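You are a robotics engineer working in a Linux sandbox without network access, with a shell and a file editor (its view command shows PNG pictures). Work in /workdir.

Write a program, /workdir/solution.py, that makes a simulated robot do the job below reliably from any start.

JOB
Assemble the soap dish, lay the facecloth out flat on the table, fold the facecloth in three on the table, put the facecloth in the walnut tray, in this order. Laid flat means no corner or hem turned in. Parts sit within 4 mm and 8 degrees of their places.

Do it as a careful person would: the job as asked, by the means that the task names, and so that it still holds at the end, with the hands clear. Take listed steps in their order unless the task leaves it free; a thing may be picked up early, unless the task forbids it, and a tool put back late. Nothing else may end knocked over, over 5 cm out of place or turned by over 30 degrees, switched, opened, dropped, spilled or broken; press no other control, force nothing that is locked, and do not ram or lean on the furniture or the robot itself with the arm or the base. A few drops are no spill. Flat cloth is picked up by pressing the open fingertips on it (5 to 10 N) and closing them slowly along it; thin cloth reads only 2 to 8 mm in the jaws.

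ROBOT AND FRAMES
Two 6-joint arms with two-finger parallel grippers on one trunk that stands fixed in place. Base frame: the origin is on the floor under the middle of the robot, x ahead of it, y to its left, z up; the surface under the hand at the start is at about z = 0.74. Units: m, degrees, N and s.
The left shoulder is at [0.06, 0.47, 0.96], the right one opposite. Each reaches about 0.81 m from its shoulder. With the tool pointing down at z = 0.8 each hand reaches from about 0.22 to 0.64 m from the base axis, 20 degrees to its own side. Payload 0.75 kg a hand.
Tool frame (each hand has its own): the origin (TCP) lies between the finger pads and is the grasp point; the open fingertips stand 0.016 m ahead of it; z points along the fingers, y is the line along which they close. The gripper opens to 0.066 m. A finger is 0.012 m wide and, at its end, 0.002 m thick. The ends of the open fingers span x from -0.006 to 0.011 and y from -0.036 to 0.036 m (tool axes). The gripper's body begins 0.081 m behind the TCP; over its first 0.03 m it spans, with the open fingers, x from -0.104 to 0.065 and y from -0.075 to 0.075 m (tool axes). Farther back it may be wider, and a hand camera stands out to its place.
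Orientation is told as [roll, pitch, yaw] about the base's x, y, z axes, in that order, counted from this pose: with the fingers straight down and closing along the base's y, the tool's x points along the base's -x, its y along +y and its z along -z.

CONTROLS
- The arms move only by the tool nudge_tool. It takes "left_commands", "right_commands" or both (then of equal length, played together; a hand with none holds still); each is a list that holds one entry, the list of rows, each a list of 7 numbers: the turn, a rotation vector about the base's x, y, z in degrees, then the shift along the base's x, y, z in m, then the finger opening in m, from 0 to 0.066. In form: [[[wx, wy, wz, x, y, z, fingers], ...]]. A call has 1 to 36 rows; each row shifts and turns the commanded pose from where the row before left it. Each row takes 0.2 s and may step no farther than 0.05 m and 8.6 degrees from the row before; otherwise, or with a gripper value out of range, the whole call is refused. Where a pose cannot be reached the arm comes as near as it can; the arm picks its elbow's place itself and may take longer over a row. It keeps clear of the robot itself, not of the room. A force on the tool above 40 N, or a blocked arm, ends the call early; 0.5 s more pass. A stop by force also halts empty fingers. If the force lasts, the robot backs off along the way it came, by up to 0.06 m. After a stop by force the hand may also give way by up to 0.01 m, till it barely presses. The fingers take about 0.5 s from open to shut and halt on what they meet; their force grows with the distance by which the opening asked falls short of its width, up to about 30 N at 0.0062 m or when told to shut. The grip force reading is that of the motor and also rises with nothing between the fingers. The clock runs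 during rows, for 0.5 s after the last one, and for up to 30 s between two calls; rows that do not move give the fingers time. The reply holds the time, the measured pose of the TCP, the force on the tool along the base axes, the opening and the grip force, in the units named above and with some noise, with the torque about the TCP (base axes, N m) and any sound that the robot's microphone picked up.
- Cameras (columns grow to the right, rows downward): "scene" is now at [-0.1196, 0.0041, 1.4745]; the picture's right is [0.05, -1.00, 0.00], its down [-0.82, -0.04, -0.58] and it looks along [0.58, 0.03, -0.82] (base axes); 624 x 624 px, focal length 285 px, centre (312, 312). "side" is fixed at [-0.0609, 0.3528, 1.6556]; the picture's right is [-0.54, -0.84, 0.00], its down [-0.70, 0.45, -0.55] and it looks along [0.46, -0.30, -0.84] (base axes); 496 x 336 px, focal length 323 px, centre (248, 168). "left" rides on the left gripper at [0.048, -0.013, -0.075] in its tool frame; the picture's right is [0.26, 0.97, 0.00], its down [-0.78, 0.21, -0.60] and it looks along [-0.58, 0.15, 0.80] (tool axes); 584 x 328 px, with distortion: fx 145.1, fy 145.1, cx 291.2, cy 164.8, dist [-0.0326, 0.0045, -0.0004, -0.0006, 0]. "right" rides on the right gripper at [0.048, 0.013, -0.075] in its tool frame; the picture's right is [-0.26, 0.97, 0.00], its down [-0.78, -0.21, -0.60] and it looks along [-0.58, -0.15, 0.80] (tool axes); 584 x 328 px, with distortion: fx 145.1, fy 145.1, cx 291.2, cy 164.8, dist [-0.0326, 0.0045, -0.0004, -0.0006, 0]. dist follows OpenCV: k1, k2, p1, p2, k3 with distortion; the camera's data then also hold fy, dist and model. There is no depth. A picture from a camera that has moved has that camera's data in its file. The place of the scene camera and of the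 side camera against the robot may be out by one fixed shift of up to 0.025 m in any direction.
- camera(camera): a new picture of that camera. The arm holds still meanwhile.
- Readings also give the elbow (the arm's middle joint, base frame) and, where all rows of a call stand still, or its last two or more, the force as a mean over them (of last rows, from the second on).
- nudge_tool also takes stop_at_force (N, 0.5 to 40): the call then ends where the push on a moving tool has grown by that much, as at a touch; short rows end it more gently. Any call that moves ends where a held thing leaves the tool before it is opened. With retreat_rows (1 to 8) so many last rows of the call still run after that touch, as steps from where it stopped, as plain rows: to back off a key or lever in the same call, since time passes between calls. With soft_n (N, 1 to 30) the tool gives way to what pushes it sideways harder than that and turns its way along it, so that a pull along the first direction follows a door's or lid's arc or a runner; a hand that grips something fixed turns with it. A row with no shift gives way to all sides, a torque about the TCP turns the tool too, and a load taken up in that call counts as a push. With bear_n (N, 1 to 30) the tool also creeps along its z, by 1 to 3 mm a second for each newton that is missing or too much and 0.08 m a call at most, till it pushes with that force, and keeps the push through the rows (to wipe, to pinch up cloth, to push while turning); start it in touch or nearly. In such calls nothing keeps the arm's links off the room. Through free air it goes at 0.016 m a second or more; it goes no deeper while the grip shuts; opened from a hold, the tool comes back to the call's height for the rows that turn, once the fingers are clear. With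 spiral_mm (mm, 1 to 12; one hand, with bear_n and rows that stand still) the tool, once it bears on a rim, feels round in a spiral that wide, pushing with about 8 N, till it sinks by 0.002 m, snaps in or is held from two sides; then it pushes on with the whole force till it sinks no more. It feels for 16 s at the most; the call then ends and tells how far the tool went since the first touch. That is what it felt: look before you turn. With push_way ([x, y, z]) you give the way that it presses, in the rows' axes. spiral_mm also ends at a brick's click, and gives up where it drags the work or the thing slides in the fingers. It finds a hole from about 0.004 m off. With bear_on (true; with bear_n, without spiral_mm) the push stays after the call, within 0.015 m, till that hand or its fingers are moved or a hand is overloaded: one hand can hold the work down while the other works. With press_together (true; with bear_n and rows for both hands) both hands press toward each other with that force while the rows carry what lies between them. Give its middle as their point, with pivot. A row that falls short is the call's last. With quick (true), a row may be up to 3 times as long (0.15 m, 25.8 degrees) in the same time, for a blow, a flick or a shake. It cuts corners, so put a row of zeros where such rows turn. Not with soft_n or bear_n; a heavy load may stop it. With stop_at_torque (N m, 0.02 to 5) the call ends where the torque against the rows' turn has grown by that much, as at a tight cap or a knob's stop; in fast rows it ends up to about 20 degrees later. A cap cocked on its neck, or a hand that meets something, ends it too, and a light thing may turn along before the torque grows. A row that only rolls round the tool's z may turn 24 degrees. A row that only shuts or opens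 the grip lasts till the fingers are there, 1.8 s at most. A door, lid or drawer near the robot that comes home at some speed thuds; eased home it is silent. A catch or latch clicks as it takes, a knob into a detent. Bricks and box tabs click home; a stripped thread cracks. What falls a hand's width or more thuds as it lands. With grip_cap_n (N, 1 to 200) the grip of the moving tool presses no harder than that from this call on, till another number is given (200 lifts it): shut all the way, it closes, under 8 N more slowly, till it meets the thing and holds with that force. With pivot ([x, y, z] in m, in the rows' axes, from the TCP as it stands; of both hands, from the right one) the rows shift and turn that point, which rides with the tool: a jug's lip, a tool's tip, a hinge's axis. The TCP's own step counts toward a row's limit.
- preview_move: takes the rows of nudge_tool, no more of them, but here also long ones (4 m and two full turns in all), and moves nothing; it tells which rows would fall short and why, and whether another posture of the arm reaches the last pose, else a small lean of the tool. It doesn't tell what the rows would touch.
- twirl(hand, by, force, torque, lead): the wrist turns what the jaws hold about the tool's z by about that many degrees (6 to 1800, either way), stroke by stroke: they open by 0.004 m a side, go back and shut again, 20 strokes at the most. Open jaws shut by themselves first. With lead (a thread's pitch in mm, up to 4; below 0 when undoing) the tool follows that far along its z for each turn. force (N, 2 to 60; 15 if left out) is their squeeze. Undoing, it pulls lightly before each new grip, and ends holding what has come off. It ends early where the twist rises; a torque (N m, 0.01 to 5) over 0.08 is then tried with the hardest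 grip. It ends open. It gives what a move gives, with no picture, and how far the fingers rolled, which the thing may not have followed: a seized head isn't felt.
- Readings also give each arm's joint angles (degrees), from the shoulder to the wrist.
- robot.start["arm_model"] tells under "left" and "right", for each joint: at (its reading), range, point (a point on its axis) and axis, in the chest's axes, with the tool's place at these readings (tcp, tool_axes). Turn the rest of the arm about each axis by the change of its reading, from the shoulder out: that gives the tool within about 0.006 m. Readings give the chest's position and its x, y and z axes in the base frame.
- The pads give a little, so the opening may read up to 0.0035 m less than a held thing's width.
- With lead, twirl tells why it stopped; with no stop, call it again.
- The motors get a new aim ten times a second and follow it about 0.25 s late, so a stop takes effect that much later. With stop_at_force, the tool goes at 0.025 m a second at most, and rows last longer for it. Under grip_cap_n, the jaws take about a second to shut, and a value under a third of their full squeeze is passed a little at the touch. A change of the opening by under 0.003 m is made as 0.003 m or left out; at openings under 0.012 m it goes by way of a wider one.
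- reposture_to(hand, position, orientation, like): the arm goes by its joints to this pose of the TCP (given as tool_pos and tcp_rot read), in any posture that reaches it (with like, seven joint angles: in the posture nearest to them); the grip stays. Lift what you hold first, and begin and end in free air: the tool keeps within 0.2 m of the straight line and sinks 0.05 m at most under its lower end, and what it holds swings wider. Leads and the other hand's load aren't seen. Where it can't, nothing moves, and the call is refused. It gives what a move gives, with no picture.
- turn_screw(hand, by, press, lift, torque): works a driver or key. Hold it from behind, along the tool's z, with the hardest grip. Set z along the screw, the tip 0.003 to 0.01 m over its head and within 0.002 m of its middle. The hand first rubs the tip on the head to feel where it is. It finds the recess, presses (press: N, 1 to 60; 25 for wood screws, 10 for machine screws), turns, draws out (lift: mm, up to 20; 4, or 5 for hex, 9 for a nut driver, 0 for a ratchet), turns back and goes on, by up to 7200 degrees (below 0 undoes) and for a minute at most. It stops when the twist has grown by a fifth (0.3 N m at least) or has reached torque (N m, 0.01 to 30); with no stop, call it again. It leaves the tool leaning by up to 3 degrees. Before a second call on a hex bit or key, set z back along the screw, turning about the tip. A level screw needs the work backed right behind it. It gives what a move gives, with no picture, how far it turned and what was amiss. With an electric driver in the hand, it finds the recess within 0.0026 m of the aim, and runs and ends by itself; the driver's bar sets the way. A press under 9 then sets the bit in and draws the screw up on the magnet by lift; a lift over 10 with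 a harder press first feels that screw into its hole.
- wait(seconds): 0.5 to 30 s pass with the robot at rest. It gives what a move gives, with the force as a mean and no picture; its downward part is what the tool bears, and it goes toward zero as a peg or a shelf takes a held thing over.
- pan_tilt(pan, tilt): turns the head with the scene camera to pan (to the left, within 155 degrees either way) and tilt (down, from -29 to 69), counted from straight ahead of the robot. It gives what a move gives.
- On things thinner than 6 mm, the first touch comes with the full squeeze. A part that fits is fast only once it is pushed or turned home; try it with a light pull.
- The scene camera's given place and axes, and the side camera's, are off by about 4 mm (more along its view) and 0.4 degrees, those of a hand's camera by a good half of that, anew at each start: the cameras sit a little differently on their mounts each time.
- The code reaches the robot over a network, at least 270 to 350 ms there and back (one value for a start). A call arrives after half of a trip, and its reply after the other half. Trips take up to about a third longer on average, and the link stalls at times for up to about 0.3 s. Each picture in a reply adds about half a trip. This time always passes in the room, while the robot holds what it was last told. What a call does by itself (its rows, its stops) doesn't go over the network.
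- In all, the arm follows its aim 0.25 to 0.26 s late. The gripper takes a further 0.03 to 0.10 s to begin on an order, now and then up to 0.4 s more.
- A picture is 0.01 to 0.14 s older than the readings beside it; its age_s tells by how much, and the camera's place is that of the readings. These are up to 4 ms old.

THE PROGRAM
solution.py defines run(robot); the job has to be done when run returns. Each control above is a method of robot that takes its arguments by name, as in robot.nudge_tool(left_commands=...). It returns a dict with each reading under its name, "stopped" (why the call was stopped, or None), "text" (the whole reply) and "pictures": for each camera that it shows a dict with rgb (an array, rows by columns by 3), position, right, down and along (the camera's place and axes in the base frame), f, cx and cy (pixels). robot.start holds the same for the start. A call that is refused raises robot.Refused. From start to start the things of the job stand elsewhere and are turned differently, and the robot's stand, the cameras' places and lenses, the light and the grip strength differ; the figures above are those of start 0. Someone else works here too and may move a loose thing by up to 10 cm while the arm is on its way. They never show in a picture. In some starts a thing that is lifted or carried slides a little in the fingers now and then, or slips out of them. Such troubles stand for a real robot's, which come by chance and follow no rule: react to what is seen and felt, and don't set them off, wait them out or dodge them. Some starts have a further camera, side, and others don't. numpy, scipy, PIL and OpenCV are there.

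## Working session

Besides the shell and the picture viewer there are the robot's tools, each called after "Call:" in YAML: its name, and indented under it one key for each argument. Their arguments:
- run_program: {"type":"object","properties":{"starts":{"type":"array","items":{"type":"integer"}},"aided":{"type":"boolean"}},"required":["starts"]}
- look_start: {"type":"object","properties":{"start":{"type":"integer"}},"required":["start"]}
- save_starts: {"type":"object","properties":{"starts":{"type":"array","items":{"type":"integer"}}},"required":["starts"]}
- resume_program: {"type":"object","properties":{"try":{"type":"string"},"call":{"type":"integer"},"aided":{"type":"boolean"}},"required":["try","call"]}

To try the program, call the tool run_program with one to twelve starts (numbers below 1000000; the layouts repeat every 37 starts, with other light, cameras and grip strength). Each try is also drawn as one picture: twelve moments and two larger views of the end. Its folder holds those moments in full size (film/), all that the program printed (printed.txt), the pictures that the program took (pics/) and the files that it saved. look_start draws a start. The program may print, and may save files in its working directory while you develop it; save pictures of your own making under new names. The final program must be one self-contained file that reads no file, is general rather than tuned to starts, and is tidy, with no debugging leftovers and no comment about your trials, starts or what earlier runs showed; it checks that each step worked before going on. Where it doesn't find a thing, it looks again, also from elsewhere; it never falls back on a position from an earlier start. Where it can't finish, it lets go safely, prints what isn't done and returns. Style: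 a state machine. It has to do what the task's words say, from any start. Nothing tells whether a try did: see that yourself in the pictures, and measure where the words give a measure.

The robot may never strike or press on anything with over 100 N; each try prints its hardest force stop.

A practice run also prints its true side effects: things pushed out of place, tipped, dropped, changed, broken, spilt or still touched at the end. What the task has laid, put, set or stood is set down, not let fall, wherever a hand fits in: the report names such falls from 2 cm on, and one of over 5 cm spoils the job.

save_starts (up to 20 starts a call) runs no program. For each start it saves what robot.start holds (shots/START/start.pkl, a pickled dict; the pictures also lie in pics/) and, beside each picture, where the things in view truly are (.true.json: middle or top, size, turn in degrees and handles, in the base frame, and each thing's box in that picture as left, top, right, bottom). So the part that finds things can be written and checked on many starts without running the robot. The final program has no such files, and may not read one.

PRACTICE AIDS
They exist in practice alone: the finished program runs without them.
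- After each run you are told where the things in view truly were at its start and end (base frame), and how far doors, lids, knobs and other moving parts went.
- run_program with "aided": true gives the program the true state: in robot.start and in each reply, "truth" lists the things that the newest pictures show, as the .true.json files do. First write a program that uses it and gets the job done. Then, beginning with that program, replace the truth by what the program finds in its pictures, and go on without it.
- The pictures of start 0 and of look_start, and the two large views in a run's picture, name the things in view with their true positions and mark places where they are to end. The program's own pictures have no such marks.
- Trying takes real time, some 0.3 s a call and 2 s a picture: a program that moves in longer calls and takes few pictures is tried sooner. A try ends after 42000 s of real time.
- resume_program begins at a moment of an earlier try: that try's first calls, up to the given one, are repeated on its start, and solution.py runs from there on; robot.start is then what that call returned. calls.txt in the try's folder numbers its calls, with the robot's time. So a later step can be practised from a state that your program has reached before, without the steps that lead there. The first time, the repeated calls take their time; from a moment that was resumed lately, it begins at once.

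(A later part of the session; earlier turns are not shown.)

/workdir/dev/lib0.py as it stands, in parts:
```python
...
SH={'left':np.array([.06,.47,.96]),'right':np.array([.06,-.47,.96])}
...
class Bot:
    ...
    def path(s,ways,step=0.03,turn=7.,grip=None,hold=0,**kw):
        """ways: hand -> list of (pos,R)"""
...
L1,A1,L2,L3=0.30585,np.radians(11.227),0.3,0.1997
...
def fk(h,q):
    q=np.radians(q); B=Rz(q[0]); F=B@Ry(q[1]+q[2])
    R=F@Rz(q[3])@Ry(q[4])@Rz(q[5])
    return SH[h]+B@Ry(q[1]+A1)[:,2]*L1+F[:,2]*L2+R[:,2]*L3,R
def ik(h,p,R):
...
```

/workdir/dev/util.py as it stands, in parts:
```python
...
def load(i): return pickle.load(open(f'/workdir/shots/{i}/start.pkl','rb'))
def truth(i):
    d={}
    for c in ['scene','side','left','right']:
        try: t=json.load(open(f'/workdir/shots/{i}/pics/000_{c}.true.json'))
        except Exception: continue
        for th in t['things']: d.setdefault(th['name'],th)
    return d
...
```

```bash
cd /workdir; python3 -c "
import pickle,glob,numpy as np
np.set_printoptions(precision=2,suppress=True,linewidth=200)
for d in ['runs/005_start4']:
    L=pickle.load(open(d+'/log.pkl','rb'))
    for hh in ('left',):
      for h,b,c,a,F,T,j,tx in L:
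        if h==hh: print(h[0],'q',a.round(0),'mv',(a-b).round(0),'lag',c-a, 'short' in tx)
print(L[-1][3],L[-1][6],L[-2][3],L[-2][6])
for d in ['runs/005_start4','runs/005_start6']:
    L=pickle.load(open(d+'/log.pkl','rb'))
    for hh in ('left','right'):
        A=np.array([(a,a-b,c-a) for h,b,c,a,F,T,j,tx in L if h==hh])
        for j in range(6):
            p=A[A[:,1,j]>1.5,2,j]; m=A[A[:,1,j]<-1.5,2,j]
            if len(p) and len(m): print(d[-1],hh,j,'+ %.2f (%.2f) - %.2f (%.2f)'%(p.mean(),p.std(),m.mean(),m.std()))
"
```

```text
l q [-11.  10. 123.  -1.  52. -30.] mv [ 11.  15.  21.  -1. -32.  -7.] lag [ 0.57  1.44 -0.23 -0.32 -0.22  0.36] False
l q [-23.  -3. 132.  -1.  53. -20.] mv [-11. -13.   9.   0.   1.  10.] lag [-0.09 -0.46 -0.   -0.08  0.13  0.55] False
l q [-36.  11. 110.  -6.  68. -61.] mv [-13.  13. -22.  -5.  16. -41.] lag [ 0.16  0.89 -1.16 -0.75  0.44  0.35] False
l q [-38.  12. 103.  -6.  72. -53.] mv [-2.  1. -6.  1.  4.  7.] lag [ 0.1   0.73 -0.81 -0.44  0.32  0.74] False
l q [-32.   4. 126.  -3.  54. -36.] mv [  7.  -8.  23.   3. -18.  18.] lag [ 0.29 -0.76  0.46 -0.   -0.71  0.28] False
l q [-28.   7. 114.  -1.  61. -44.] mv [  4.   3. -12.   1.   7.  -8.] lag [ 0.35  0.87 -0.87 -0.06  0.29  0.14] False
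l q [-44.   9. 109.   0.  62. -31.] mv [-17.   3.  -6.   2.   1.  13.] lag [ 0.02  0.57 -0.74 -0.24  0.28  0.59] False
l q [-15.  11. 118.  -0.  52. -42.] mv [ 29.   2.   9.  -1. -10. -11.] lag [ 0.61  0.93  0.06 -0.27 -0.23  0.26] False
l q [-25.  22.  96.  -5.  74. -42.] mv [-10.  11. -22.  -5.  22.  -0.] lag [ 0.08  0.96 -1.26 -0.57  0.62  0.05] False
l q [-20.   8. 127.  -3.  51.   2.] mv [  5. -14.  31.   2. -23.  45.] lag [ 0.13 -0.8   0.16  0.6  -0.29 -0.12] False
l q [-34.  23.  99.  -6.  66.  -7.] mv [-14.  15. -28.  -3.  15.  -9.] lag [-0.1   1.1  -1.57  0.13  0.77 -0.28] False
l q [-20.  17. 110.  -4.  62.  -9.] mv [13. -6. 11.  2. -4. -1.] lag [ 0.24 -1.2  -0.2   0.54  0.2  -0.26] False
l q [-32.  24.  99.  -1.  59. -43.] mv [-11.   7. -11.   3.  -4. -35.] lag [ 0.21  0.88 -1.5  -0.48  0.49  0.57] False
l q [-22.  10. 119.  -3.  58. -12.] mv [  9. -14.  20.  -2.  -1.  31.] lag [ 0.41 -0.81 -0.36  0.18  0.65  0.32] False
l q [-39.  16. 113.  -7.  60. -62.] mv [-16.   6.  -6.  -4.   2. -50.] lag [ 0.27  1.01 -1.4  -0.83  0.72  0.32] False
l q [-23.  10. 109.  -2.  65. -22.] mv [16. -6. -4.  6.  5. 41.] lag [ 0.31 -0.87 -1.6   0.21  0.91  0.25] False
l q [-25.  56.  39.  -7. 100. -46.] mv [ -2.  46. -70.  -5.  35. -24.] lag [ 0.05  1.2  -2.76 -0.57  1.8  -0.35] False
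l q [-26.  64.  17.  -9. 115. -36.] mv [ -1.   9. -22.  -2.  15.  10.] lag [-0.75 -1.35 -6.2  -2.27  9.3  15.99] True
l q [-22.  52.  58. -10.  97. -39.] mv [  3. -13.  41.  -1. -18.  -3.] lag [ -0.64   1.19 -15.21  -2.35  14.1   14.79] False
l q [-27.  69.  20. -12. 113. -51.] mv [ -5.  18. -39.  -2.  16. -12.] lag [-4.4   1.13 -8.41 -4.27  7.58  8.21] True
l q [-23.  46.  67. -10.  93. -30.] mv [  4. -24.  47.   2. -20.  21.] lag [ -5.06  22.24 -55.46  -5.04  31.18   3.15] False
l q [-15.  37.  86.  -5.  80. -44.] mv [  7.  -9.  19.   5. -13. -15.] lag [ -6.04   5.99 -23.31  -3.18  15.92   7.47] False
l q [-27.  41.  60.  -7.  95. -55.] mv [-12.   4. -26.  -2.  15. -11.] lag [ -4.5   21.81 -49.07  -4.41  27.21   5.71] False
l q [-21.  43.  59.  -9. 104. -56.] mv [ 6.  2. -1. -1.  9. -1.] lag [ -4.65  21.26 -48.18  -7.46  26.28   2.49] False
[26.53 35.65 75.06  1.89 50.54 81.4 ] [26.5, 35.7, 0.0, 75.0, 1.9, 50.7, 81.4] [-20.93  42.65  59.41  -8.53 104.1  -56.41] [20.9, 42.6, 0.0, 59.4, 8.6, 104.1, 56.4]
4 left 0 + -1.12 (2.42) - -0.74 (1.75)
4 left 1 + 3.76 (7.28) - 2.72 (7.22)
4 left 2 + -9.41 (17.22) - -5.95 (12.65)
4 left 3 + -0.95 (1.91) - -1.48 (1.66)
4 left 4 + 6.35 (9.56) - 6.72 (10.64)
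4 left 5 + 2.42 (4.88) - 3.13 (4.64)
4 right 0 + 0.51 (1.64) - -0.02 (0.61)
4 right 1 + 0.88 (1.16) - -1.28 (1.52)
4 right 2 + -0.62 (3.37) - -4.46 (5.59)
4 right 3 + -0.78 (0.85) - 3.19 (0.00)
4 right 4 + 2.51 (4.11) - 1.00 (3.66)
4 right 5 + -5.19 (8.89) - -1.85 (6.28)
6 left 0 + -0.80 (1.93) - -0.58 (1.10)
6 left 1 + 3.25 (5.76) - 6.44 (11.59)
6 left 2 + -19.54 (27.55) - -7.07 (13.69)
6 left 3 + -0.88 (2.73) - -2.77 (4.13)
6 left 4 + 6.57 (10.58) - 12.45 (17.71)
6 left 5 + 1.24 (2.94) - 3.93 (7.04)
6 right 0 + 0.97 (0.82) - 1.32 (2.07)
6 right 1 + -0.64 (3.45) - -2.39 (3.87)
6 right 2 + 0.74 (3.79) - -3.62 (4.50)
6 right 3 + -2.07 (0.00) - 2.32 (0.00)
6 right 4 + 3.94 (5.64) - 1.74 (4.97)
6 right 5 + -7.69 (12.61) - -4.51 (9.49)
```

```bash
cd /workdir; cat >> dev/lib0.py <<'E'
def jac(h,q):
    p,R=fk(h,q); J=np.zeros((6,6))
    for j in range(6):
        e=np.zeros(6); e[j]=0.01; p2,R2=fk(h,np.asarray(q)+e)
        J[:3,j]=(p2-p)/np.radians(.01); J[3:,j]=Rot.from_matrix(R2@R.T).as_rotvec()/np.radians(.01)
    return J
E
python3 -c "
import sys; sys.path.insert(0,'dev')
from lib0 import *
import matplotlib
" ; python3 -c "
import sys; sys.path.insert(0,'dev')
from lib0 import *
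np.set_printoptions(precision=2,suppress=True,linewidth=200)
for d in ['runs/005_start4','runs/005_start6']:
    L=pickle.load(open(d+'/log.pkl','rb'))
    for hh in ('left','right'):
        X=[];Y=[]
        for h,b,c,a,F,T,j,tx in L:
            if h==hh:
                if 'short' in tx: print([l for l in tx.split('\n') if 'short' in l]); break
                X.append(c-a); Y.append(jac(h,a).T@np.r_[F,T])
        X=np.array(X);Y=np.array(Y)
        print(d,hh,len(X))
        if len(X)>5:
          for j in range(6):
            k=np.polyfit(X[:,j],Y[:,j],1); print('  ',j,k,np.std(Y[:,j]-np.polyval(k,X[:,j])).round(2),np.std(Y[:,j]).round(2))
"
```

```text
['left hand out of reach, approached as far as the arm can: row 3 (row 3: the arm is stretched; short by 0.016 m and 6.0 degrees)']
runs/005_start4 left 17
   0 [-0.25 -0.01] 0.22 0.22
   1 [0.16 0.54] 1.26 1.27
   2 [-4.01 -2.08] 2.08 3.84
   3 [-0.37 -0.02] 0.16 0.22
   4 [ 2.57 -0.3 ] 1.76 2.26
   5 [-0.06  0.01] 0.05 0.05
['left hand out of reach, approached as far as the arm can: row 3 (row 3: the arm is stretched; short by 0.016 m and 6.0 degrees)']
runs/005_start4 right 18
   0 [-0.77  0.45] 0.33 0.37
   1 [0.74 0.79] 0.77 1.08
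   2 [-3.17  0.5 ] 2.78 4.47
   3 [-0.11 -0.09] 0.13 0.14
   4 [1.09 1.1 ] 2.98 3.1
   5 [-0.02 -0.  ] 0.03 0.03
['left hand out of reach, approached as far as the arm can: row 6 (row 6: joint 2 at its end (1 is at the shoulder); short by 0.017 m and 2.0 degrees)']
runs/005_start6 left 16
   0 [-0.05 -0.2 ] 0.3 0.3
   1 [0.36 0.55] 0.92 1.0
   2 [-4.93 -4.67] 2.48 4.51
   3 [-0.3  -0.06] 0.13 0.19
   4 [ 2.59 -1.08] 2.34 2.74
   5 [-0.05 -0.  ] 0.04 0.05
['left hand out of reach, approached as far as the arm can: row 6 (row 6: joint 2 at its end (1 is at the shoulder); short by 0.017 m and 2.0 degrees)']
runs/005_start6 right 17
   0 [-0.21  0.06] 0.26 0.27
   1 [0.43 0.71] 0.79 0.88
   2 [-3.32 -0.37] 2.39 3.84
   3 [ 0.01 -0.05] 0.12 0.12
   4 [1.21 0.63] 2.49 2.64
   5 [-0.05  0.03] 0.02 0.03Traceback (most recent call last):
  File "<string>", line 4, in <module>
    import matplotlib
ModuleNotFoundError: No module named 'matplotlib'
```

```bash
cd /workdir; python3 -c "
import sys; sys.path.insert(0,'dev')
from lib0 import *
np.set_printoptions(precision=2,suppress=True,linewidth=200)
for d in ['runs/005_start4']:
    L=pickle.load(open(d+'/log.pkl','rb'))
    for hh in ('left','right'):
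        for h,b,c,a,F,T,j,tx in L:
            if h==hh:
                if 'short' in tx: break
                print(a.round(0),(a-b).round(0),c-a, jac(h,a).T@np.r_[F,T],F,T)
"
```

```text
[-11.  10. 123.  -1.  52. -30.] [ 11.  15.  21.  -1. -32.  -7.] [ 0.57  1.44 -0.23 -0.32 -0.22  0.36] [-0.08 -1.84 -1.99 -0.12 -0.27 -0.03] [2.5, -0.9, 5.4] [0.0, 0.16, 0.03]
[-23.  -3. 132.  -1.  53. -20.] [-11. -13.   9.   0.   1.  10.] [-0.09 -0.46 -0.   -0.08  0.13  0.55] [ 0.4  -0.01 -3.71  0.09 -2.59 -0.04] [11.1, -3.4, -4.7] [-0.17, -0.2, 0.05]
[-36.  11. 110.  -6.  68. -61.] [-13.  13. -22.  -5.  16. -41.] [ 0.16  0.89 -1.16 -0.75  0.44  0.35] [0.1  1.28 4.47 0.44 2.12 0.06] [-9.1, 8.0, -2.0] [-0.06, -0.19, -0.05]
[-38.  12. 103.  -6.  72. -53.] [-2.  1. -6.  1.  4.  7.] [ 0.1   0.73 -0.81 -0.44  0.32  0.74] [-0.05  0.78  3.9   0.18  2.01  0.02] [-8.9, 7.6, -1.5] [-0.17, -0.2, 0.01]
[-32.   4. 126.  -3.  54. -36.] [  7.  -8.  23.   3. -18.  18.] [ 0.29 -0.76  0.46 -0.   -0.71  0.28] [-0.23 -0.2  -3.79 -0.31 -2.09 -0.05] [9.2, -7.1, -2.3] [0.08, 0.23, 0.05]
[-28.   7. 114.  -1.  61. -44.] [  4.   3. -12.   1.   7.  -8.] [ 0.35  0.87 -0.87 -0.06  0.29  0.14] [-0.18  1.05  4.23 -0.07  2.05  0.01] [-10.3, 5.0, -1.6] [-0.14, -0.18, 0.0]
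[-44.   9. 109.   0.  62. -31.] [-17.   3.  -6.   2.   1.  13.] [ 0.02  0.57 -0.74 -0.24  0.28  0.59] [ 0.2   0.93  4.25 -0.03  2.17 -0.07] [-8.4, 8.7, -1.4] [-0.21, -0.14, 0.07]
[-15.  11. 118.  -0.  52. -42.] [ 29.   2.   9.  -1. -10. -11.] [ 0.61  0.93  0.06 -0.27 -0.23  0.26] [-0.11 -1.6  -1.27  0.06  0.09  0.09] [0.9, -0.3, 5.1] [0.09, 0.24, -0.09]
[-25.  22.  96.  -5.  74. -42.] [-10.  11. -22.  -5.  22.  -0.] [ 0.08  0.96 -1.26 -0.57  0.62  0.05] [-0.4   1.08  4.49  0.16  2.44  0.06] [-12.5, 5.5, -0.5] [-0.02, -0.22, -0.06]
[-20.   8. 127.  -3.  51.   2.] [  5. -14.  31.   2. -23.  45.] [ 0.13 -0.8   0.16  0.6  -0.29 -0.12] [-0.16 -0.11 -3.91 -0.12 -2.2   0.03] [10.9, -4.7, -3.8] [0.1, 0.21, -0.04]
[-34.  23.  99.  -6.  66.  -7.] [-14.  15. -28.  -3.  15.  -9.] [-0.1   1.1  -1.57  0.13  0.77 -0.28] [-0.13  1.16  4.46  0.3   2.37  0.06] [-10.7, 7.6, -0.2] [-0.05, -0.23, -0.05]
[-20.  17. 110.  -4.  62.  -9.] [13. -6. 11.  2. -4. -1.] [ 0.24 -1.2  -0.2   0.54  0.2  -0.26] [ 0.04 -0.16 -4.27 -0.18 -2.53  0.01] [12.7, -5.0, -2.9] [0.01, 0.26, -0.01]
[-32.  24.  99.  -1.  59. -43.] [-11.   7. -11.   3.  -4. -35.] [ 0.21  0.88 -1.5  -0.48  0.49  0.57] [0.43 1.06 4.76 0.17 2.91 0.01] [-11.1, 8.1, 1.6] [0.05, 0.17, -0.01]
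[-22.  10. 119.  -3.  58. -12.] [  9. -14.  20.  -2.  -1.  31.] [ 0.41 -0.81 -0.36  0.18  0.65  0.32] [-0.19 -0.14 -3.9  -0.33 -2.64 -0.1 ] [10.3, -5.6, -4.0] [-0.1, -0.22, 0.11]
[-39.  16. 113.  -7.  60. -62.] [-16.   6.  -6.  -4.   2. -50.] [ 0.27  1.01 -1.4  -0.83  0.72  0.32] [-0.21  0.73  4.18  0.28  2.13  0.01] [-9.4, 7.7, 1.0] [-0.08, -0.3, 0.0]
[-23.  10. 109.  -2.  65. -22.] [16. -6. -4.  6.  5. 41.] [ 0.31 -0.87 -1.6   0.21  0.91  0.25] [-0.11  2.57  2.12 -0.08  0.12 -0.03] [-1.2, 0.1, -7.0] [-0.03, 0.01, 0.03]
[-25.  56.  39.  -7. 100. -46.] [ -2.  46. -70.  -5.  35. -24.] [ 0.05  1.2  -2.76 -0.57  1.8  -0.35] [-0.34  3.51  5.98  0.3   4.69  0.01] [-23.1, 11.3, -2.2] [0.02, -0.19, -0.02]
[17.  4. 96.  1. 80. 17.] [-41. -47.  68.   1. -21. -41.] [ 0.3  -0.86  1.46 -0.67 -1.01  0.32] [ 0.33  0.27 -3.72  0.07 -3.03 -0.03] [12.6, 4.9, -0.1] [0.0, -0.35, 0.03]
[14. 38. 63.  1. 72. 10.] [ -3.  34. -33.   0.  -9.  -7.] [ 0.17  1.43 -1.53 -1.05 -0.19  0.42] [0.96 1.67 5.18 0.28 3.92 0.01] [-18.2, -3.0, -0.8] [-0.08, 0.25, -0.01]
[33. 29. 84.  0. 68. 40.] [18. -8. 21. -1. -3. 30.] [ 0.51 -0.38 -0.41 -0.45 -0.16  0.83] [-0.18 -0.05 -4.58 -0.15 -3.18 -0.05] [15.0, 9.1, -2.3] [-0.23, 0.25, 0.05]
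[25. 15. 84.  1. 83. 22.] [ -7. -14.   0.   0.  15. -18.] [ 0.26 -0.94  0.01 -0.95 -0.31  0.09] [ 0.32  2.44  1.92  0.01 -0.07 -0.  ] [-1.5, 0.1, -6.5] [0.03, -0.32, 0.0]
[ 11.  20.  85.   2.  76. -23.] [-14.   5.   1.   1.  -6. -45.] [ 0.6   0.7   0.77 -1.64 -2.34  0.92] [ 0.11  1.02  4.01 -0.01  2.7  -0.  ] [-12.0, -2.3, -1.3] [-0.05, 0.26, 0.01]
[33. 11. 92.  1. 78.  5.] [21. -9.  7. -0.  2. 28.] [ 0.95 -1.07  1.39 -1.44 -1.39  1.26] [-0.18 -0.3  -4.3   0.01 -2.98 -0.03] [12.5, 7.6, 1.1] [0.09, -0.02, 0.03]
[36. 18. 86.  1. 76. 12.] [ 4.  7. -6. -0. -2.  7.] [ 0.62  1.36 -0.37 -1.29 -1.13  1.04] [-0.32  1.57  4.77 -0.11  3.04 -0.01] [-10.3, -8.7, -2.6] [-0.13, 0.34, 0.02]
[28. 38. 63.  1. 62. 16.] [ -8.  20. -23.   0. -14.   4.] [ 0.23  1.33 -1.41 -1.32 -0.5   1.3 ] [ 0.14  2.46  5.44 -0.02  3.78 -0.02] [-15.4, -8.2, -2.3] [-0.16, 0.28, 0.03]
[30. 17. 86.  1. 77. 32.] [  2. -21.  23.  -1.  15.  16.] [ 0.55 -0.6   0.3  -0.65  0.21  0.81] [-0.18 -0.35 -4.29 -0.21 -3.25 -0.07] [12.9, 7.0, 0.2] [0.07, -0.33, 0.07]
[34. 10. 92.  1. 79. 22.] [  4.  -7.   5.   0.   2. -10.] [ 0.83 -0.67  0.71 -1.02 -0.39  0.5 ] [ 0.11  0.26 -3.87 -0.01 -3.19 -0.05] [11.6, 8.3, -0.6] [0.13, -0.32, 0.04]
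[ 8. 30. 63.  1. 83. 23.] [-26.  20. -28.  -0.   4.   1.] [ 0.22  1.28 -0.97 -0.78  0.03  0.63] [ 0.41  2.19  5.31  0.04  3.41 -0.06] [-18.1, -2.1, -5.4] [-0.01, -0.3, 0.05]
[ 21.   5. 114.   1.  61.  30.] [ 13. -24.  51.   0. -22.   7.] [ 0.67  0.36  0.39 -0.86 -1.24  1.06] [-0.02 -0.3  -3.99 -0.01 -2.22 -0.04] [11.7, 4.4, -0.3] [-0.09, 0.26, 0.04]
[23. 31. 63.  0. 70. 47.] [  2.  26. -52.  -1.   9.  17.] [ 0.24  1.32 -1.34 -0.35  0.47  0.4 ] [-0.27  1.84  4.98 -0.04  3.36 -0.01] [-16.2, -7.4, -4.2] [0.18, -0.24, 0.03]
[ 20.   4. 104.   1.  72.  30.] [ -3. -27.  41.   1.   3. -17.] [ 0.4  -0.33  1.17 -0.99 -0.87  0.4 ] [ 0.03 -0.12 -3.75  0.18 -2.74  0.04] [11.3, 4.5, -0.4] [0.2, -0.26, -0.05]
[30. 32. 62.  1. 80. 41.] [ 10.  28. -42.  -0.   8.  11.] [ 0.36  1.37 -1.27 -0.61  0.31  0.65] [0.26 2.48 5.65 0.18 3.64 0.01] [-16.8, -9.4, -5.2] [0.24, -0.19, 0.0]
[19. 17. 93.  2. 71. -4.] [-11. -16.  31.   1.  -9. -45.] [ 0.48 -0.98  1.49 -1.69 -2.03  0.83] [-0.09 -0.18 -3.98  0.09 -2.5   0.04] [13.3, 4.7, 0.1] [-0.06, 0.31, -0.03]
[21. 38. 74.  0. 68. 50.] [  2.  21. -20.  -1.  -4.  55.] [ 0.19  1.93 -2.   -0.19  0.43  0.55] [-0.32  1.77  5.11 -0.24  3.27 -0.05] [-15.2, -6.7, 0.0] [-0.06, -0.07, 0.05]
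[17. 41. 62.  1. 69. -2.] [ -5.   3. -12.   1.   1. -53.] [ 0.2   0.85 -0.46 -1.07 -0.73  0.37] [ 0.98  2.01  5.57  0.22  3.97 -0.  ] [-19.9, -4.2, -1.0] [-0.05, -0.08, -0.01]
```

```bash
cd /workdir; python3 -c "
import sys; sys.path.insert(0,'dev')
from lib0 import *
np.set_printoptions(precision=1,suppress=True,linewidth=200)
for d in ['runs/005_start4','runs/005_start6']:
    L=pickle.load(open(d+'/log.pkl','rb'))
    for hh in ('right',):
        for h,b,c,a,F,T,j,tx in L:
            if h==hh:
                if 'short' in tx: break
                pc,Rc=fk(h,c); pa,Ra=fk(h,a); pb,Rb=fk(h,b)
                print(np.sign(a-b)[:3],(a-b).round(0),(pa-pb)*1000,'err',(pc-pa)*1000,Rot.from_matrix(Rc@Ra.T).as_rotvec(degrees=True),F, (ik(h,pa,Ra)-np.array(j)[[0,1,3,4,5,6]]))
"
```

```text
[-1. -1.  1.] [-41. -47.  68.   1. -21. -41.] [  61.9 -366.1   47.3] err [-3.3 -1.4 -1.9] [-0.5 -0.6  0.1] [12.6, 4.9, -0.1] [-0.  -0.   0.1  0.1 -0.2 -0. ]
[-1.  1. -1.] [ -3.  34. -33.   0.  -9.  -7.] [178.6  26.8 -94.7] err [ 6.3 -0.2 -5.2] [-0.9 -0.5 -0.1] [-18.2, -3.0, -0.8] [ 0.1  0.  -0.  -0.1 -0.   0. ]
[ 1. -1.  1.] [18. -8. 21. -1. -3. 30.] [-137.4  114.8  -30.8] err [1.3 4.1 5.1] [ 0.2 -1.  -0.2] [15.0, 9.1, -2.3] [-0.   0.   0.  -0.1  0.   0.1]
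[-1. -1.  1.] [ -7. -14.   0.   0.  15. -18.] [-11.  -70.7 113.4] err [ 1.  -1.   6.9] [-0.3 -1.5  0.3] [-1.5, 0.1, -6.5] [ 0.  -0.1  0.1 -0.1 -0.2  0. ]
[-1.  1.  1.] [-14.   5.   1.   1.  -6. -45.] [ 51.  -93.3 -44.3] err [ 4.2 -0.  -9.5] [-1.4 -1.2  0.1] [-12.0, -2.3, -1.3] [-0.  -0.   0.   0.  -0.1  0.1]
[ 1. -1.  1.] [21. -9.  7. -0.  2. 28.] [-97.5 130.9  29. ] err [-2.7  0.4  0.4] [-0.6 -1.7  0. ] [12.5, 7.6, 1.1] [-0.1  0.   0.   0.   0.   0. ]
[ 1.  1. -1.] [ 4.  7. -6. -0. -2.  7.] [ 12.9  41.4 -19.7] err [ 4.1  3.6 -8.6] [-0.9 -0.9 -0.1] [-10.3, -8.7, -2.6] [ 0.   0.  -0.1 -0.  -0.   0.1]
[-1.  1. -1.] [ -8.  20. -23.   0. -14.   4.] [161.6  16.2 -40.1] err [ 6.6  1.6 -4.5] [-0.5 -0.9 -0.8] [-15.4, -8.2, -2.3] [-0.1 -0.   0.   0.  -0.  -0.1]
[ 1. -1.  1.] [  2. -21.  23.  -1.  15.  16.] [-139.1  -58.2   49.2] err [-2.9  0.5  3. ] [-0.5 -0.4 -0.1] [12.9, 7.0, 0.2] [ 0.  -0.   0.1 -0.  -0.2  0.1]
[ 1. -1.  1.] [  4.  -7.   5.   0.   2. -10.] [-43.6   8.4  21.3] err [-3.2  0.7  1. ] [-0.6 -0.9  0.5] [11.6, 8.3, -0.6] [-0.  -0.   0.   0.  -0.1  0.1]
[-1.  1. -1.] [-26.  20. -28.  -0.   4.   1.] [ 178.5 -151.9   -8.6] err [ 3.9 -0.1 -6.3] [-0.8  0.2 -0.4] [-18.1, -2.1, -5.4] [-0. -0.  0. -0. -0.  0.]
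[ 1. -1.  1.] [ 13. -24.  51.   0. -22.   7.] [-186.9   47.9  -71. ] err [ 0.9  1.9 -4. ] [-0.5 -0.7  0. ] [11.7, 4.4, -0.3] [ 0.   0.   0.   0.1 -0.1  0. ]
[ 1.  1. -1.] [  2.  26. -52.  -1.   9.  17.] [196.2  91.8  67.3] err [ 2.9  2.5 -5.2] [-0.4  0.3 -0.1] [-16.2, -7.4, -4.2] [ 0.  -0.1  0.  -0.  -0.1  0.1]
[-1. -1.  1.] [ -3. -27.  41.   1.   3. -17.] [-177.2  -89.3   -9.4] err [-2.6 -1.7 -3.8] [-0.9 -0.4  0.3] [11.3, 4.5, -0.4] [ 0.  -0.   0.  -0.  -0.1  0.1]
[ 1.  1. -1.] [ 10.  28. -42.  -0.   8.  11.] [112.9 140.7  -4.2] err [ 2.6  3.  -5.8] [-0.7  0.1 -0.2] [-16.8, -9.4, -5.2] [-0.  -0.   0.1  0.  -0.1 -0. ]
[-1. -1.  1.] [-11. -16.  31.   1.  -9. -45.] [ -60.4 -126.6  -31. ] err [ 0.4 -2.  -0.3] [-1.  -2.   0.2] [13.3, 4.7, 0.1] [-0.1 -0.1 -0.   0.1 -0.1 -0. ]
[ 1.  1. -1.] [  2.  21. -20.  -1.  -4.  55.] [ 82.   41.8 -77.6] err [ 4.7  3.  -7.6] [-0.3  0.3 -0.3] [-15.2, -6.7, 0.0] [-0.  -0.   0.1 -0.1 -0.   0.1]
[-1.  1. -1.] [ -5.   3. -12.   1.   1. -53.] [ 64.3 -21.2  35. ] err [ 3.7 -0.5 -5.5] [-0.9 -0.6  0.1] [-19.9, -4.2, -1.0] [ 0.   0.   0.  -0.  -0.1  0.1]
[-1. -1.  1.] [-49. -26.  34.   1.  -9. -49.] [  66.7 -356.8   12.6] err [-0.3 -1.6  2.5] [-0.6 -0.8  0.1] [6.0, 0.6, -3.2] [-0.  -0.   0.  -0.  -0.   0.1]
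[ 1.  1. -1.] [  1.  37. -39.   1.  -4.  -3.] [185.4  23.4 -92.2] err [ 2.5  3.  -3.3] [-1.2 -0.1  0.3] [-18.2, -2.3, -2.7] [-0.  -0.1  0.1  0.  -0.1  0.1]
[ 1. -1.  1.] [ 18. -15.  32.  -1. -12.  29.] [-142.2  117.7  -29.7] err [2.3 4.4 5.9] [-0.  -1.1 -0.1] [13.2, 5.8, -1.4] [-0.  -0.   0.  -0.1 -0.   0.1]
[-1. -1. -1.] [ -9. -13.  -4.   0.  17. -20.] [-10.5 -71.6 112.3] err [1.5 0.2 8.8] [-0.4 -1.7  0.2] [0.4, 0.2, -5.7] [ 0.  -0.1  0.  -0.1 -0.  -0. ]
[-1.  1. -1.] [-14.   9.  -3.   1.  -6. -44.] [ 50.3 -91.1 -48.4] err [ 5.4 -1.  -3.5] [-1.5 -1.3  0.1] [-12.6, 0.4, -1.2] [-0.   0.  -0.1  0.1 -0.   0. ]
[ 1. -1.  1.] [ 21. -15.  14.  -0.   0.  27.] [-97.2 128.5  35.4] err [-1.8  1.8  0. ] [-1.1 -1.1  0.1] [11.8, 4.3, 0.1] [ 0.  -0.   0.1 -0.  -0.1  0. ]
[ 1.  1. -1.] [ 5.  7. -4. -0. -3.  8.] [ 13.6  43.6 -22.4] err [ 4.3  2.8 -6.3] [-0.8 -0.7  0.1] [-9.1, -6.0, -1.7] [-0.  -0.   0.  -0.  -0.1  0.1]
[-1.  1. -1.] [ -6.  27. -35.   0.  -0.   6.] [163.5  17.3 -39.7] err [ 4.9 -0.3 -2.6] [-1.  -0.4 -0.4] [-17.1, -6.4, -3.0] [-0.  -0.   0.   0.  -0.1  0.1]
[-1. -1.  1.] [ -0. -27.  33.  -0.   3.  13.] [-140.7  -57.9   50.8] err [-3.  -1.7  3.3] [-0.6 -0.6 -0.2] [12.1, 4.5, -1.3] [ 0.  -0.1  0.  -0.1 -0.1  0.1]
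[ 1. -1.  1.] [  3.  -8.   6.   0.   2. -10.] [-44.3   6.3  21.2] err [-2.6  0.6  1.4] [-0.7 -0.6  0.6] [11.5, 4.3, -0.3] [-0.  -0.1  0.1 -0.  -0.   0.1]
[-1.  1. -1.] [-24.  27. -38.   0.   8.   2.] [ 178.5 -150.7  -10.2] err [ 4.5 -1.4 -4.3] [-1.   0.3 -0.4] [-16.8, 0.1, -4.9] [ 0.   0.1 -0.2 -0.   0.1  0. ]
[ 1. -1.  1.] [  8. -28.  56.   0. -25.   3.] [-187.3   44.9  -70.8] err [ 1.9  3.6 -2.2] [-0.9 -0.6  0.2] [10.9, 0.5, -1.0] [ 0.  -0.   0.1 -0.1 -0.1  0. ]
[ 1.  1. -1.] [  7.  29. -56.  -1.  18.  22.] [197.2  92.9  67.6] err [ 2.9  3.1 -3.7] [-0.4  0.1 -0.2] [-16.6, -5.2, -4.1] [ 0.  -0.   0.  -0.  -0.1  0.1]
[-1. -1.  1.] [ -7. -30.  46.   0.  -6. -22.] [-177.2  -90.4   -8.8] err [-2.6 -0.  -2.9] [-0.9 -0.4  0. ] [11.2, 3.2, -0.5] [-0.1  0.  -0.1 -0.  -0.   0. ]
[ 1.  1. -1.] [ 15.  28. -39.  -0.  11.  16.] [113.7 143.   -3.2] err [ 1.8  2.4 -5.9] [-0.7  0.1  0.1] [-7.2, -4.1, 0.4] [ 0.  -0.1  0.1 -0.1 -0.1  0.1]
[-1. -1.  1.] [-14. -15.  30.   1. -13. -49.] [ -62.1 -129.4  -32.4] err [1.3 0.2 1. ] [-1.  -1.9  0.1] [13.4, 2.4, -0.4] [ 0.1 -0.  -0.  -0.   0.   0.1]
[ 1.  1. -1.] [  4.  20. -17.  -1.  -6.  57.] [ 82.5  43.5 -77.5] err [ 5.1  3.5 -6.4] [-0.5  0.3 -0.3] [-12.9, -2.9, 2.1] [ 0.   0.  -0.   0.  -0.1  0.1]
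```

```bash
cd /workdir; python3 -c "
import sys; sys.path.insert(0,'dev')
from lib0 import *
np.set_printoptions(precision=2,suppress=True,linewidth=200)
for d in ['runs/005_start4','runs/005_start6']:
    L=pickle.load(open(d+'/log.pkl','rb'))
    for hh in ('left','right'):
        X=[];Y=[];S=[];W=[]
        for h,b,c,a,F,T,j,tx in L:
            if h==hh:
                if 'short' in tx: break
                p,R=fk(h,a); J=jac(h,a); 
                Jw=J[:3,:3]-np.cross(J[3:,:3].T,L3*R[:,2]).T
                X.append(c-a); Y.append(np.r_[Jw.T@F,J[3:,3:].T@T]); S.append(a-b); W.append(np.hypot(*(p-SH[h])[:2]))
        X=np.array(X);Y=np.array(Y);S=np.array(S);W=np.array(W)
        print(d,hh,len(X))
        for j in range(6):
            k=np.polyfit(Y[:,j],X[:,j],1); P=S[:,j]>1;M=S[:,j]<-1
            print('  ',j,k,np.std(X[:,j]-np.polyval(k,Y[:,j])).round(2),np.std(X[:,j]).round(2),'+',Y[P,j].mean().round(2),Y[P,j].std().round(2),'-',Y[M,j].mean().round(2),Y[M,j].std().round(2), 'lag',X[P,j].mean().round(2),X[M,j].mean().round(2))
        if hh=='right': print(np.c_[W,np.sign(S[:,1]),Y[:,1],np.sign(S[:,2]),Y[:,2]][np.argsort(W)].T)
" 2>/dev/null
```

```text
runs/005_start4 left 17
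   0 [-0.38  0.22] 0.17 0.2 + -0.2 0.13 - 0.21 0.17 lag 0.36 0.08
   1 [-0.48  0.32] 0.25 0.88 + -1.33 0.3 - 2.32 0.24 lag 0.98 -0.82
   2 [-0.36 -0.62] 0.51 0.81 + -1.52 0.24 - 1.99 0.26 lag -0.02 -1.37
   3 [-2.44 -0.17] 0.37 0.41 + -0.04 0.04 - 0.05 0.07 lag 0.08 -0.39
   4 [-1.46  0.28] 0.46 0.55 + -0.19 0.08 - 0.22 0.04 lag 0.73 -0.13
   5 [-2.38  0.23] 0.29 0.31 + -0.04 0.04 - 0.02 0.03 lag 0.37 0.12
runs/005_start4 right 18
   0 [-0.27  0.46] 0.21 0.23 + -0.15 0.2 - 0.32 0.32 lag 0.55 0.32
   1 [-0.43  0.6 ] 0.39 1.02 + -1.56 0.33 - 2.76 0.46 lag 1.29 -0.61
   2 [-0.55  0.12] 0.75 1.1 + -0.9 0.85 - 1.7 0.21 lag 0.81 -1.17
   3 [-1.75 -0.97] 0.39 0.41 + 0.05 0.0 - -0.09 0.0 lag -1.69 -0.19
   4 [-1.36 -0.64] 0.69 0.79 + -0.28 0.08 - 0.19 0.22 lag -0.24 -0.91
   5 [-2.45  0.64] 0.32 0.33 + -0.03 0.02 - 0.0 0.03 lag 0.88 0.48
[[ 0.35  0.37  0.37  0.4   0.41  0.42  0.43  0.44  0.44  0.45  0.47  0.51  0.52  0.53  0.55  0.56  0.56  0.59]
 [-1.   -1.   -1.   -1.   -1.   -1.   -1.   -1.    1.    1.   -1.    1.    1.    1.    1.    1.    1.    1.  ]
 [ 1.92  2.62  3.3   3.45  2.68  2.32  2.51  2.9  -1.47 -1.68  3.13 -1.5  -1.23 -1.16 -2.24 -1.51 -1.96 -1.32]
 [ 1.    1.    1.    1.    1.    1.    1.    1.   -1.    1.    1.   -1.   -1.   -1.   -1.   -1.   -1.   -1.  ]
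 [-1.77 -1.01 -0.7  -0.68 -1.32 -1.48  1.99 -1.04  1.73  1.31 -1.41  1.84  1.89  2.01  1.26  1.63  1.6   1.65]]
runs/005_start6 left 16
   0 [-0.17  0.07] 0.19 0.2 + -0.31 0.17 - -0.01 0.17 lag 0.22 0.0
   1 [-0.49  0.49] 0.28 1.08 + -1.46 0.27 - 2.8 0.45 lag 1.23 -0.9
   2 [-0.35 -0.95] 0.42 0.76 + -1.5 0.55 - 2.11 0.16 lag -0.43 -1.69
   3 [-1.83 -0.08] 0.43 0.46 + -0.07 0.05 - 0.08 0.05 lag 0.2 -0.29
   4 [-1.13  0.44] 0.43 0.55 + -0.3 0.03 - 0.33 0.02 lag 0.86 0.04
   5 [-3.08  0.05] 0.35 0.38 + -0.04 0.04 - 0.03 0.03 lag 0.21 -0.07
runs/005_start6 right 17
   0 [-0.19  0.54] 0.28 0.29 + -0.27 0.18 - 0.17 0.2 lag 0.7 0.39
   1 [-0.42  0.47] 0.36 0.93 + -1.53 0.35 - 2.52 0.34 lag 1.11 -0.58
   2 [-0.47 -0.11] 0.67 0.91 + -0.93 0.64 - 1.43 0.48 lag 0.46 -0.91
   3 [ 3.77 -0.89] 0.28 0.34 + nan nan - nan nan lag nan nan
   4 [-0.92 -0.43] 0.65 0.71 + -0.24 0.2 - 0.1 0.32 lag 0.06 -0.7
   5 [-6.89  0.71] 0.29 0.36 + -0.03 0.03 - 0.01 0.02 lag 0.9 0.62
[[ 0.32  0.34  0.35  0.36  0.37  0.4   0.4   0.4   0.4   0.43  0.43  0.49  0.49  0.51  0.54  0.54  0.55]
 [-1.   -1.   -1.   -1.   -1.    1.   -1.   -1.   -1.   -1.    1.    1.    1.    1.    1.    1.    1.  ]
 [ 1.88  2.5   2.57  2.86  2.66 -1.41  2.43  2.4   3.15  2.27 -1.73 -2.2  -1.83 -1.15 -1.56 -1.23 -1.17]
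 [ 1.    1.    1.    1.    1.   -1.    1.   -1.    1.    1.   -1.   -1.   -1.   -1.   -1.   -1.   -1.  ]
 [-1.43 -0.98  0.56 -0.81 -1.05  1.49 -1.42  1.65 -0.67 -1.64  1.43  1.15  0.19  1.76  1.57  1.83  1.84]]
```

```bash
cd /workdir; cat > dev/a_motion.py <<'E'
import cv2
import numpy as np
from scipy import ndimage, optimize
from scipy.spatial.transform import Rotation

HANDS = ("left", "right")
UP = np.array([0.0, 0.0, 1.0])

# ---------------------------------------------------------------- the arms

SHOULDER = {"left": np.array([0.06, 0.47, 0.96]), "right": np.array([0.06, -0.47, 0.96])}
UPPER_ARM, UPPER_ARM_BEND, FOREARM, TOOL_LENGTH = 0.30585, 11.227, 0.3, 0.1997
FINGERTIP = 0.016
OPEN = 0.066
JOINT_GIVE = np.array([0.40, 0.45, 0.38, 2.5, 1.4, 2.5])                # degrees per N m
FRICTION_RISING = np.array([-0.25, -1.45, -1.4, -0.05, -0.25, -0.04])   # N m, refined on the way
FRICTION_FALLING = np.array([0.2, 2.6, 1.85, 0.05, 0.25, 0.02])


def unit(v):
    v = np.asarray(v, float)
    return v / max(np.linalg.norm(v), 1e-12)


def heading(v):
    return float(np.degrees(np.arctan2(v[1], v[0])))


def way(degrees):
    return np.array([np.cos(np.radians(degrees)), np.sin(np.radians(degrees))])


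def wrap(degrees, period=360.0):
    return (degrees + period / 2) % period - period / 2


def at(xy, z):
    return np.array([xy[0], xy[1], z], float)


def turn(vector):
    return Rotation.from_rotvec(vector, degrees=True).as_matrix()


def turn_between(start, end):
    return Rotation.from_matrix(end @ start.T).as_rotvec(degrees=True)


def rot_z(degrees):
    c, s = way(degrees)
    return np.array([[c, -s, 0], [s, c, 0], [0, 0, 1.0]])


def rot_y(degrees):
    c, s = way(degrees)
    return np.array([[c, 0, s], [0, 1.0, 0], [-s, 0, c]])


def pointing(yaw, lean=0.0, toward=0.0):
    """Tool axes with the fingers down, turned by yaw, their tips then leant toward a heading."""
    c, s = way(toward)
    return turn(lean * np.array([s, -c, 0.0])) @ rot_z(yaw) @ np.diag([-1.0, 1.0, -1.0])


def forward(hand, q):
    """TCP place, tool axes, and each joint's axis and a point on it."""
    waist = rot_z(q[0])
    elbow = SHOULDER[hand] + UPPER_ARM * (waist @ rot_y(q[1] + UPPER_ARM_BEND))[:, 2]
    forearm = waist @ rot_y(q[1] + q[2])
    wrist = elbow + FOREARM * forearm[:, 2]
    rolled = forearm @ rot_z(q[3])
    tool = rolled @ rot_y(q[4]) @ rot_z(q[5])
    axes = np.array([UP, waist[:, 1], waist[:, 1], forearm[:, 2], rolled[:, 1], tool[:, 2]])
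    points = np.array([SHOULDER[hand], SHOULDER[hand], elbow, wrist, wrist, wrist])
    return wrist + TOOL_LENGTH * tool[:, 2], tool, axes, points


def inverse(hand, position, tool):
    w = position - TOOL_LENGTH * tool[:, 2] - SHOULDER[hand]
    d = np.linalg.norm(w)
    slope = np.degrees(np.arctan2(np.hypot(w[0], w[1]), w[2]))
    above = np.degrees(np.arccos(np.clip((UPPER_ARM**2 + d * d - FOREARM**2) / (2 * UPPER_ARM * d), -1, 1)))
    below = np.degrees(np.arccos(np.clip((FOREARM**2 + d * d - UPPER_ARM**2) / (2 * FOREARM * d), -1, 1)))
    shoulder = slope - above - UPPER_ARM_BEND
    m = (rot_z(heading(w)) @ rot_y(slope + below)).T @ tool
    return np.array([heading(w), shoulder, slope + below - shoulder, heading(m[:2, 2]),
                     np.degrees(np.arccos(np.clip(m[2, 2], -1, 1))), heading([-m[2, 0], m[2, 1]])])


def reachable(hand, position, tool):
    q = inverse(hand, position, tool)
    return -60 < q[1] < 60 and 42 < q[2] < 160 and abs(q[3]) < 120 and 15 < q[4] < 116 and abs(q[5]) < 165


def reaching(hand, position, yaw, lean=0):
    """The most upright tool axes with this yaw that the arm can hold at a place."""
    outward = heading(position - SHOULDER[hand])
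    for degrees in range(lean, 85):
        tool = pointing(yaw, degrees, outward)
        if reachable(hand, position, tool):
            return tool
    return pointing(yaw, 60, outward)


class Arms:
    """Moves both hands along paths, leading each joint by what its friction holds back."""

    def __init__(self, robot):
        self.robot = robot
        self.reply = robot.start
        self.jaw = {h: 0.0 if self.reply[h + "_gripper_force"] > 8 else min(self.width(h), OPEN) for h in HANDS}
        self.friction = {h: {1: FRICTION_RISING.copy(), -1: FRICTION_FALLING.copy()} for h in HANDS}

    def position(self, hand):
        return np.array(self.reply[hand + "_tool_pos"], float)

    def tool(self, hand):
        turned = Rotation.from_euler("xyz", self.reply[hand + "_tcp_rot"], degrees=True)
        return turned.as_matrix() @ pointing(0)

    def width(self, hand):
        return float(self.reply[hand + "_grip_width"])

    def joints(self, hand):
        return inverse(hand, self.position(hand), self.tool(hand))

    def torques(self, hand):
        _, _, axes, points = forward(hand, self.joints(hand))
        arm = np.cross(axes[:3], points[3] - points[:3]) @ np.array(self.reply[hand + "_force"], float)
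        return np.r_[arm, axes[3:] @ np.array(self.reply[hand + "_wrist_torque"], float)]

    def send(self, rows, **options):
        count = max(len(r) for r in rows.values())
        rows = {h: [[float(x) for x in row] for row in r] + [[0.0] * 6 + [float(r[-1][6])]] * (count - len(r))
                for h, r in rows.items()}
        for first in range(0, count, 36):
            part = {h: r[first:first + 36] for h, r in rows.items()}
            self.reply = self.robot.nudge_tool(**{h + "_commands": [r] for h, r in part.items()}, **options)
            self.jaw.update({h: r[-1][6] for h, r in part.items()})
            if self.reply["stopped"] or "out of reach" in self.reply["text"]:
                return False
        return True

    def follow(self, paths, step=0.025, twist=6.0, jaw=None, rest=0, free=True, **options):
        """paths: for each hand the same number of (position, tool axes), passed together."""
        poses = {h: [(self.position(h), self.tool(h))] for h in paths}
        for goals in zip(*paths.values()):
            legs = {h: (poses[h][-1], p - poses[h][-1][0], turn_between(poses[h][-1][1], tool))
                    for h, (p, tool) in zip(paths, goals)}
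            count = int(np.ceil(max(max(np.linalg.norm(shift) / step, np.linalg.norm(spin) / twist, 1e-6)
                                    for _, shift, spin in legs.values())))
            for h, ((p, tool), shift, spin) in legs.items():
                poses[h] += [(p + shift * k / count, turn(spin * k / count) @ tool) for k in range(1, count + 1)]
        rows, runs = {}, {}
        for h in paths:
            steps, runs[h] = self.lead(h, poses[h])
            rows[h] = steps
        rows = self.within_limits(rows)
        rows = {h: [list(s) + [self.jaw[h] if jaw is None else jaw] for s in r + [np.zeros(6)] * rest]
                for h, r in rows.items()}
        done = self.send(rows, **options)
        if done and free:
            for h in paths:
                torques = self.torques(h)
                for j in np.flatnonzero(np.abs(runs[h]) > 3.0):
                    known = self.friction[h][int(np.sign(runs[h][j]))]
                    known[j] += 0.3 * np.clip(torques[j] - known[j], -0.6, 0.6)
        return done

    def lead(self, hand, poses):
        """Steps of the commanded pose that make the real one pass these poses; each joint's last run."""
        lag = -JOINT_GIVE * self.torques(hand)
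        rising, falling = (-JOINT_GIVE * self.friction[hand][s] for s in (1, -1))
        q = inverse(hand, *poses[0])
        position, tool = forward(hand, q + lag)[:2]
        steps, run = [], np.zeros(6)
        for pose in poses[1:]:
            change = wrap(inverse(hand, *pose) - q)
            q = q + change
            run = np.where(run * change > 0, run + change, change)
            lag = np.clip(lag, falling, rising)
            lag = lag + (np.where(change > 0, rising, falling) - lag) * np.minimum(np.abs(change) / 0.25, 1.0)
            new_position, new_tool = forward(hand, q + lag)[:2]
            steps.append(np.r_[turn_between(tool, new_tool), new_position - position])
            position, tool = new_position, new_tool
        return steps, run

    @staticmethod
    def within_limits(rows):
        cut = {h: [] for h in rows}
        for steps in zip(*rows.values()):
            count = int(max(max(np.linalg.norm(s[:3]) / 8.4, np.linalg.norm(s[3:]) / 0.048) for s in steps)) + 1
            for h, s in zip(rows, steps):
                cut[h] += [s / count] * count
        return cut

    def go(self, goals, within=None, tries=3, **options):
        """Moves each hand to a (position, tool axes); with `within`, corrects till it is that near."""
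        done = self.follow({h: [g] for h, g in goals.items()}, **options)
        for _ in range(tries if within and done else 0):
            off = {h: [g] for h, g in goals.items() if np.linalg.norm(self.position(h) - g[0]) > within}
            if not off:
                break
            self.follow(off)
        return done

    def jaws(self, hands, opening, rows=1, **options):
        return self.send({h: [[0.0] * 6 + [w] for w in np.linspace(self.jaw[h], opening, rows + 1)[1:]]
                          for h in hands}, **options)
E
cat > dev/dbg.py <<'E'
import pickle, numpy as np
np.set_printoptions(precision=3,suppress=True,linewidth=200)
class Dbg:
    def __init__(s,robot,arms): s.robot=robot; s.a=arms; s.n=0; s.truth={}; s.take(robot.start)
    def take(s,r):
        for t in r.get('truth',[])[::-1]: s.truth[t['name']]=t
    def pic(s,cam,tag='',quiet=False):
        r=s.robot.camera(camera=cam); s.take(r); return s.save(r['pictures'][cam],cam,tag,quiet)
    def save(s,p,cam,tag,quiet=False):
        p=dict(p); p['reading']={k:v for k,v in s.a.reply.items() if k not in('pictures','text','truth')}; p['truth']=dict(s.truth); p['cam']=cam; p['tag']=tag
        pickle.dump(p,open('p%03d_%s_%s.pkl'%(s.n,cam,tag),'wb')); s.n+=1
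        c=s.truth.get('facecloth')
        if c and not quiet: print('   pic',s.n-1,cam,tag,c['own_corners'],c['lies_open'],c['top_z'], {k:v for k,v in c.items() if k not in('own_corners','lies_open','top_z','name','corners','box','centre')})
        return p
    def corners(s): return np.array(s.truth['facecloth']['own_corners'])
    def show(s,tag,hs=('left','right')):
        r=s.a.reply
        print('%-10s t=%.1f stop=%s'%(tag,r['t'],r['stopped']),*['| %s %s %s F%s w%s'%(h[0],r[h+'_tool_pos'],r[h+'_tcp_rot'],r[h+'_force'],r[h+'_grip_width']) for h in hs],*[l for l in r['text'].split('\n') if 'reach' in l or 'sound' in l])
E
cat > solution.py <<'E'
import sys; sys.path.insert(0,'/workdir/dev')
from a_motion import *
from dbg import *
def run(robot):
    a=Arms(robot); d=Dbg(robot,a)
    c=d.corners()[3]; m=np.array(d.truth['facecloth']['centre']); yt=d.truth['table']['top'][1]
    u=unit((m-c)[:2]); g=c[:2]+u*0.02; yaw=heading(u)-90
    def go(h,p,R,**k):
        a.go({h:(p,R)},**k); print('err',(a.position(h)-p)*1000,turn_between(R,a.tool(h)),a.reply['stopped'],'out of reach' in a.reply['text'])
    go('right',np.array([0.3,-0.5,1.0]),pointing(0))
    R=reaching('left',at(g,0.757),yaw)
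    go('left',at(g,0.82),R,jaw=0.04)
    go('left',at(g,0.772),R)
    a.jaws(['left'],0.04,5,bear_n=7)
    a.jaws(['left'],0.0,10,bear_n=7); d.show('shut')
    go('left',at(g,0.82),R,step=0.015)
    p=at(g,1.19); go('left',p,reaching('left',p,yaw))
    p=np.array([.45,0.05,1.19]); go('left',p,reaching('left',p,yaw))
    d.pic('scene','hang'); robot.wait(seconds=2); d.pic('scene','hang')
    p=np.array([.5,-0.05,1.15]); go('left',p,reaching('left',p,yaw))
    p=np.array([.5,0.1,0.95]); go('left',p,reaching('left',p,yaw))
    d.pic('scene','lay')
    p=np.array([.5,0.33,0.8]); go('left',p,reaching('left',p,yaw))
    d.pic('scene','lay')
E
```

```text
(no output)
```

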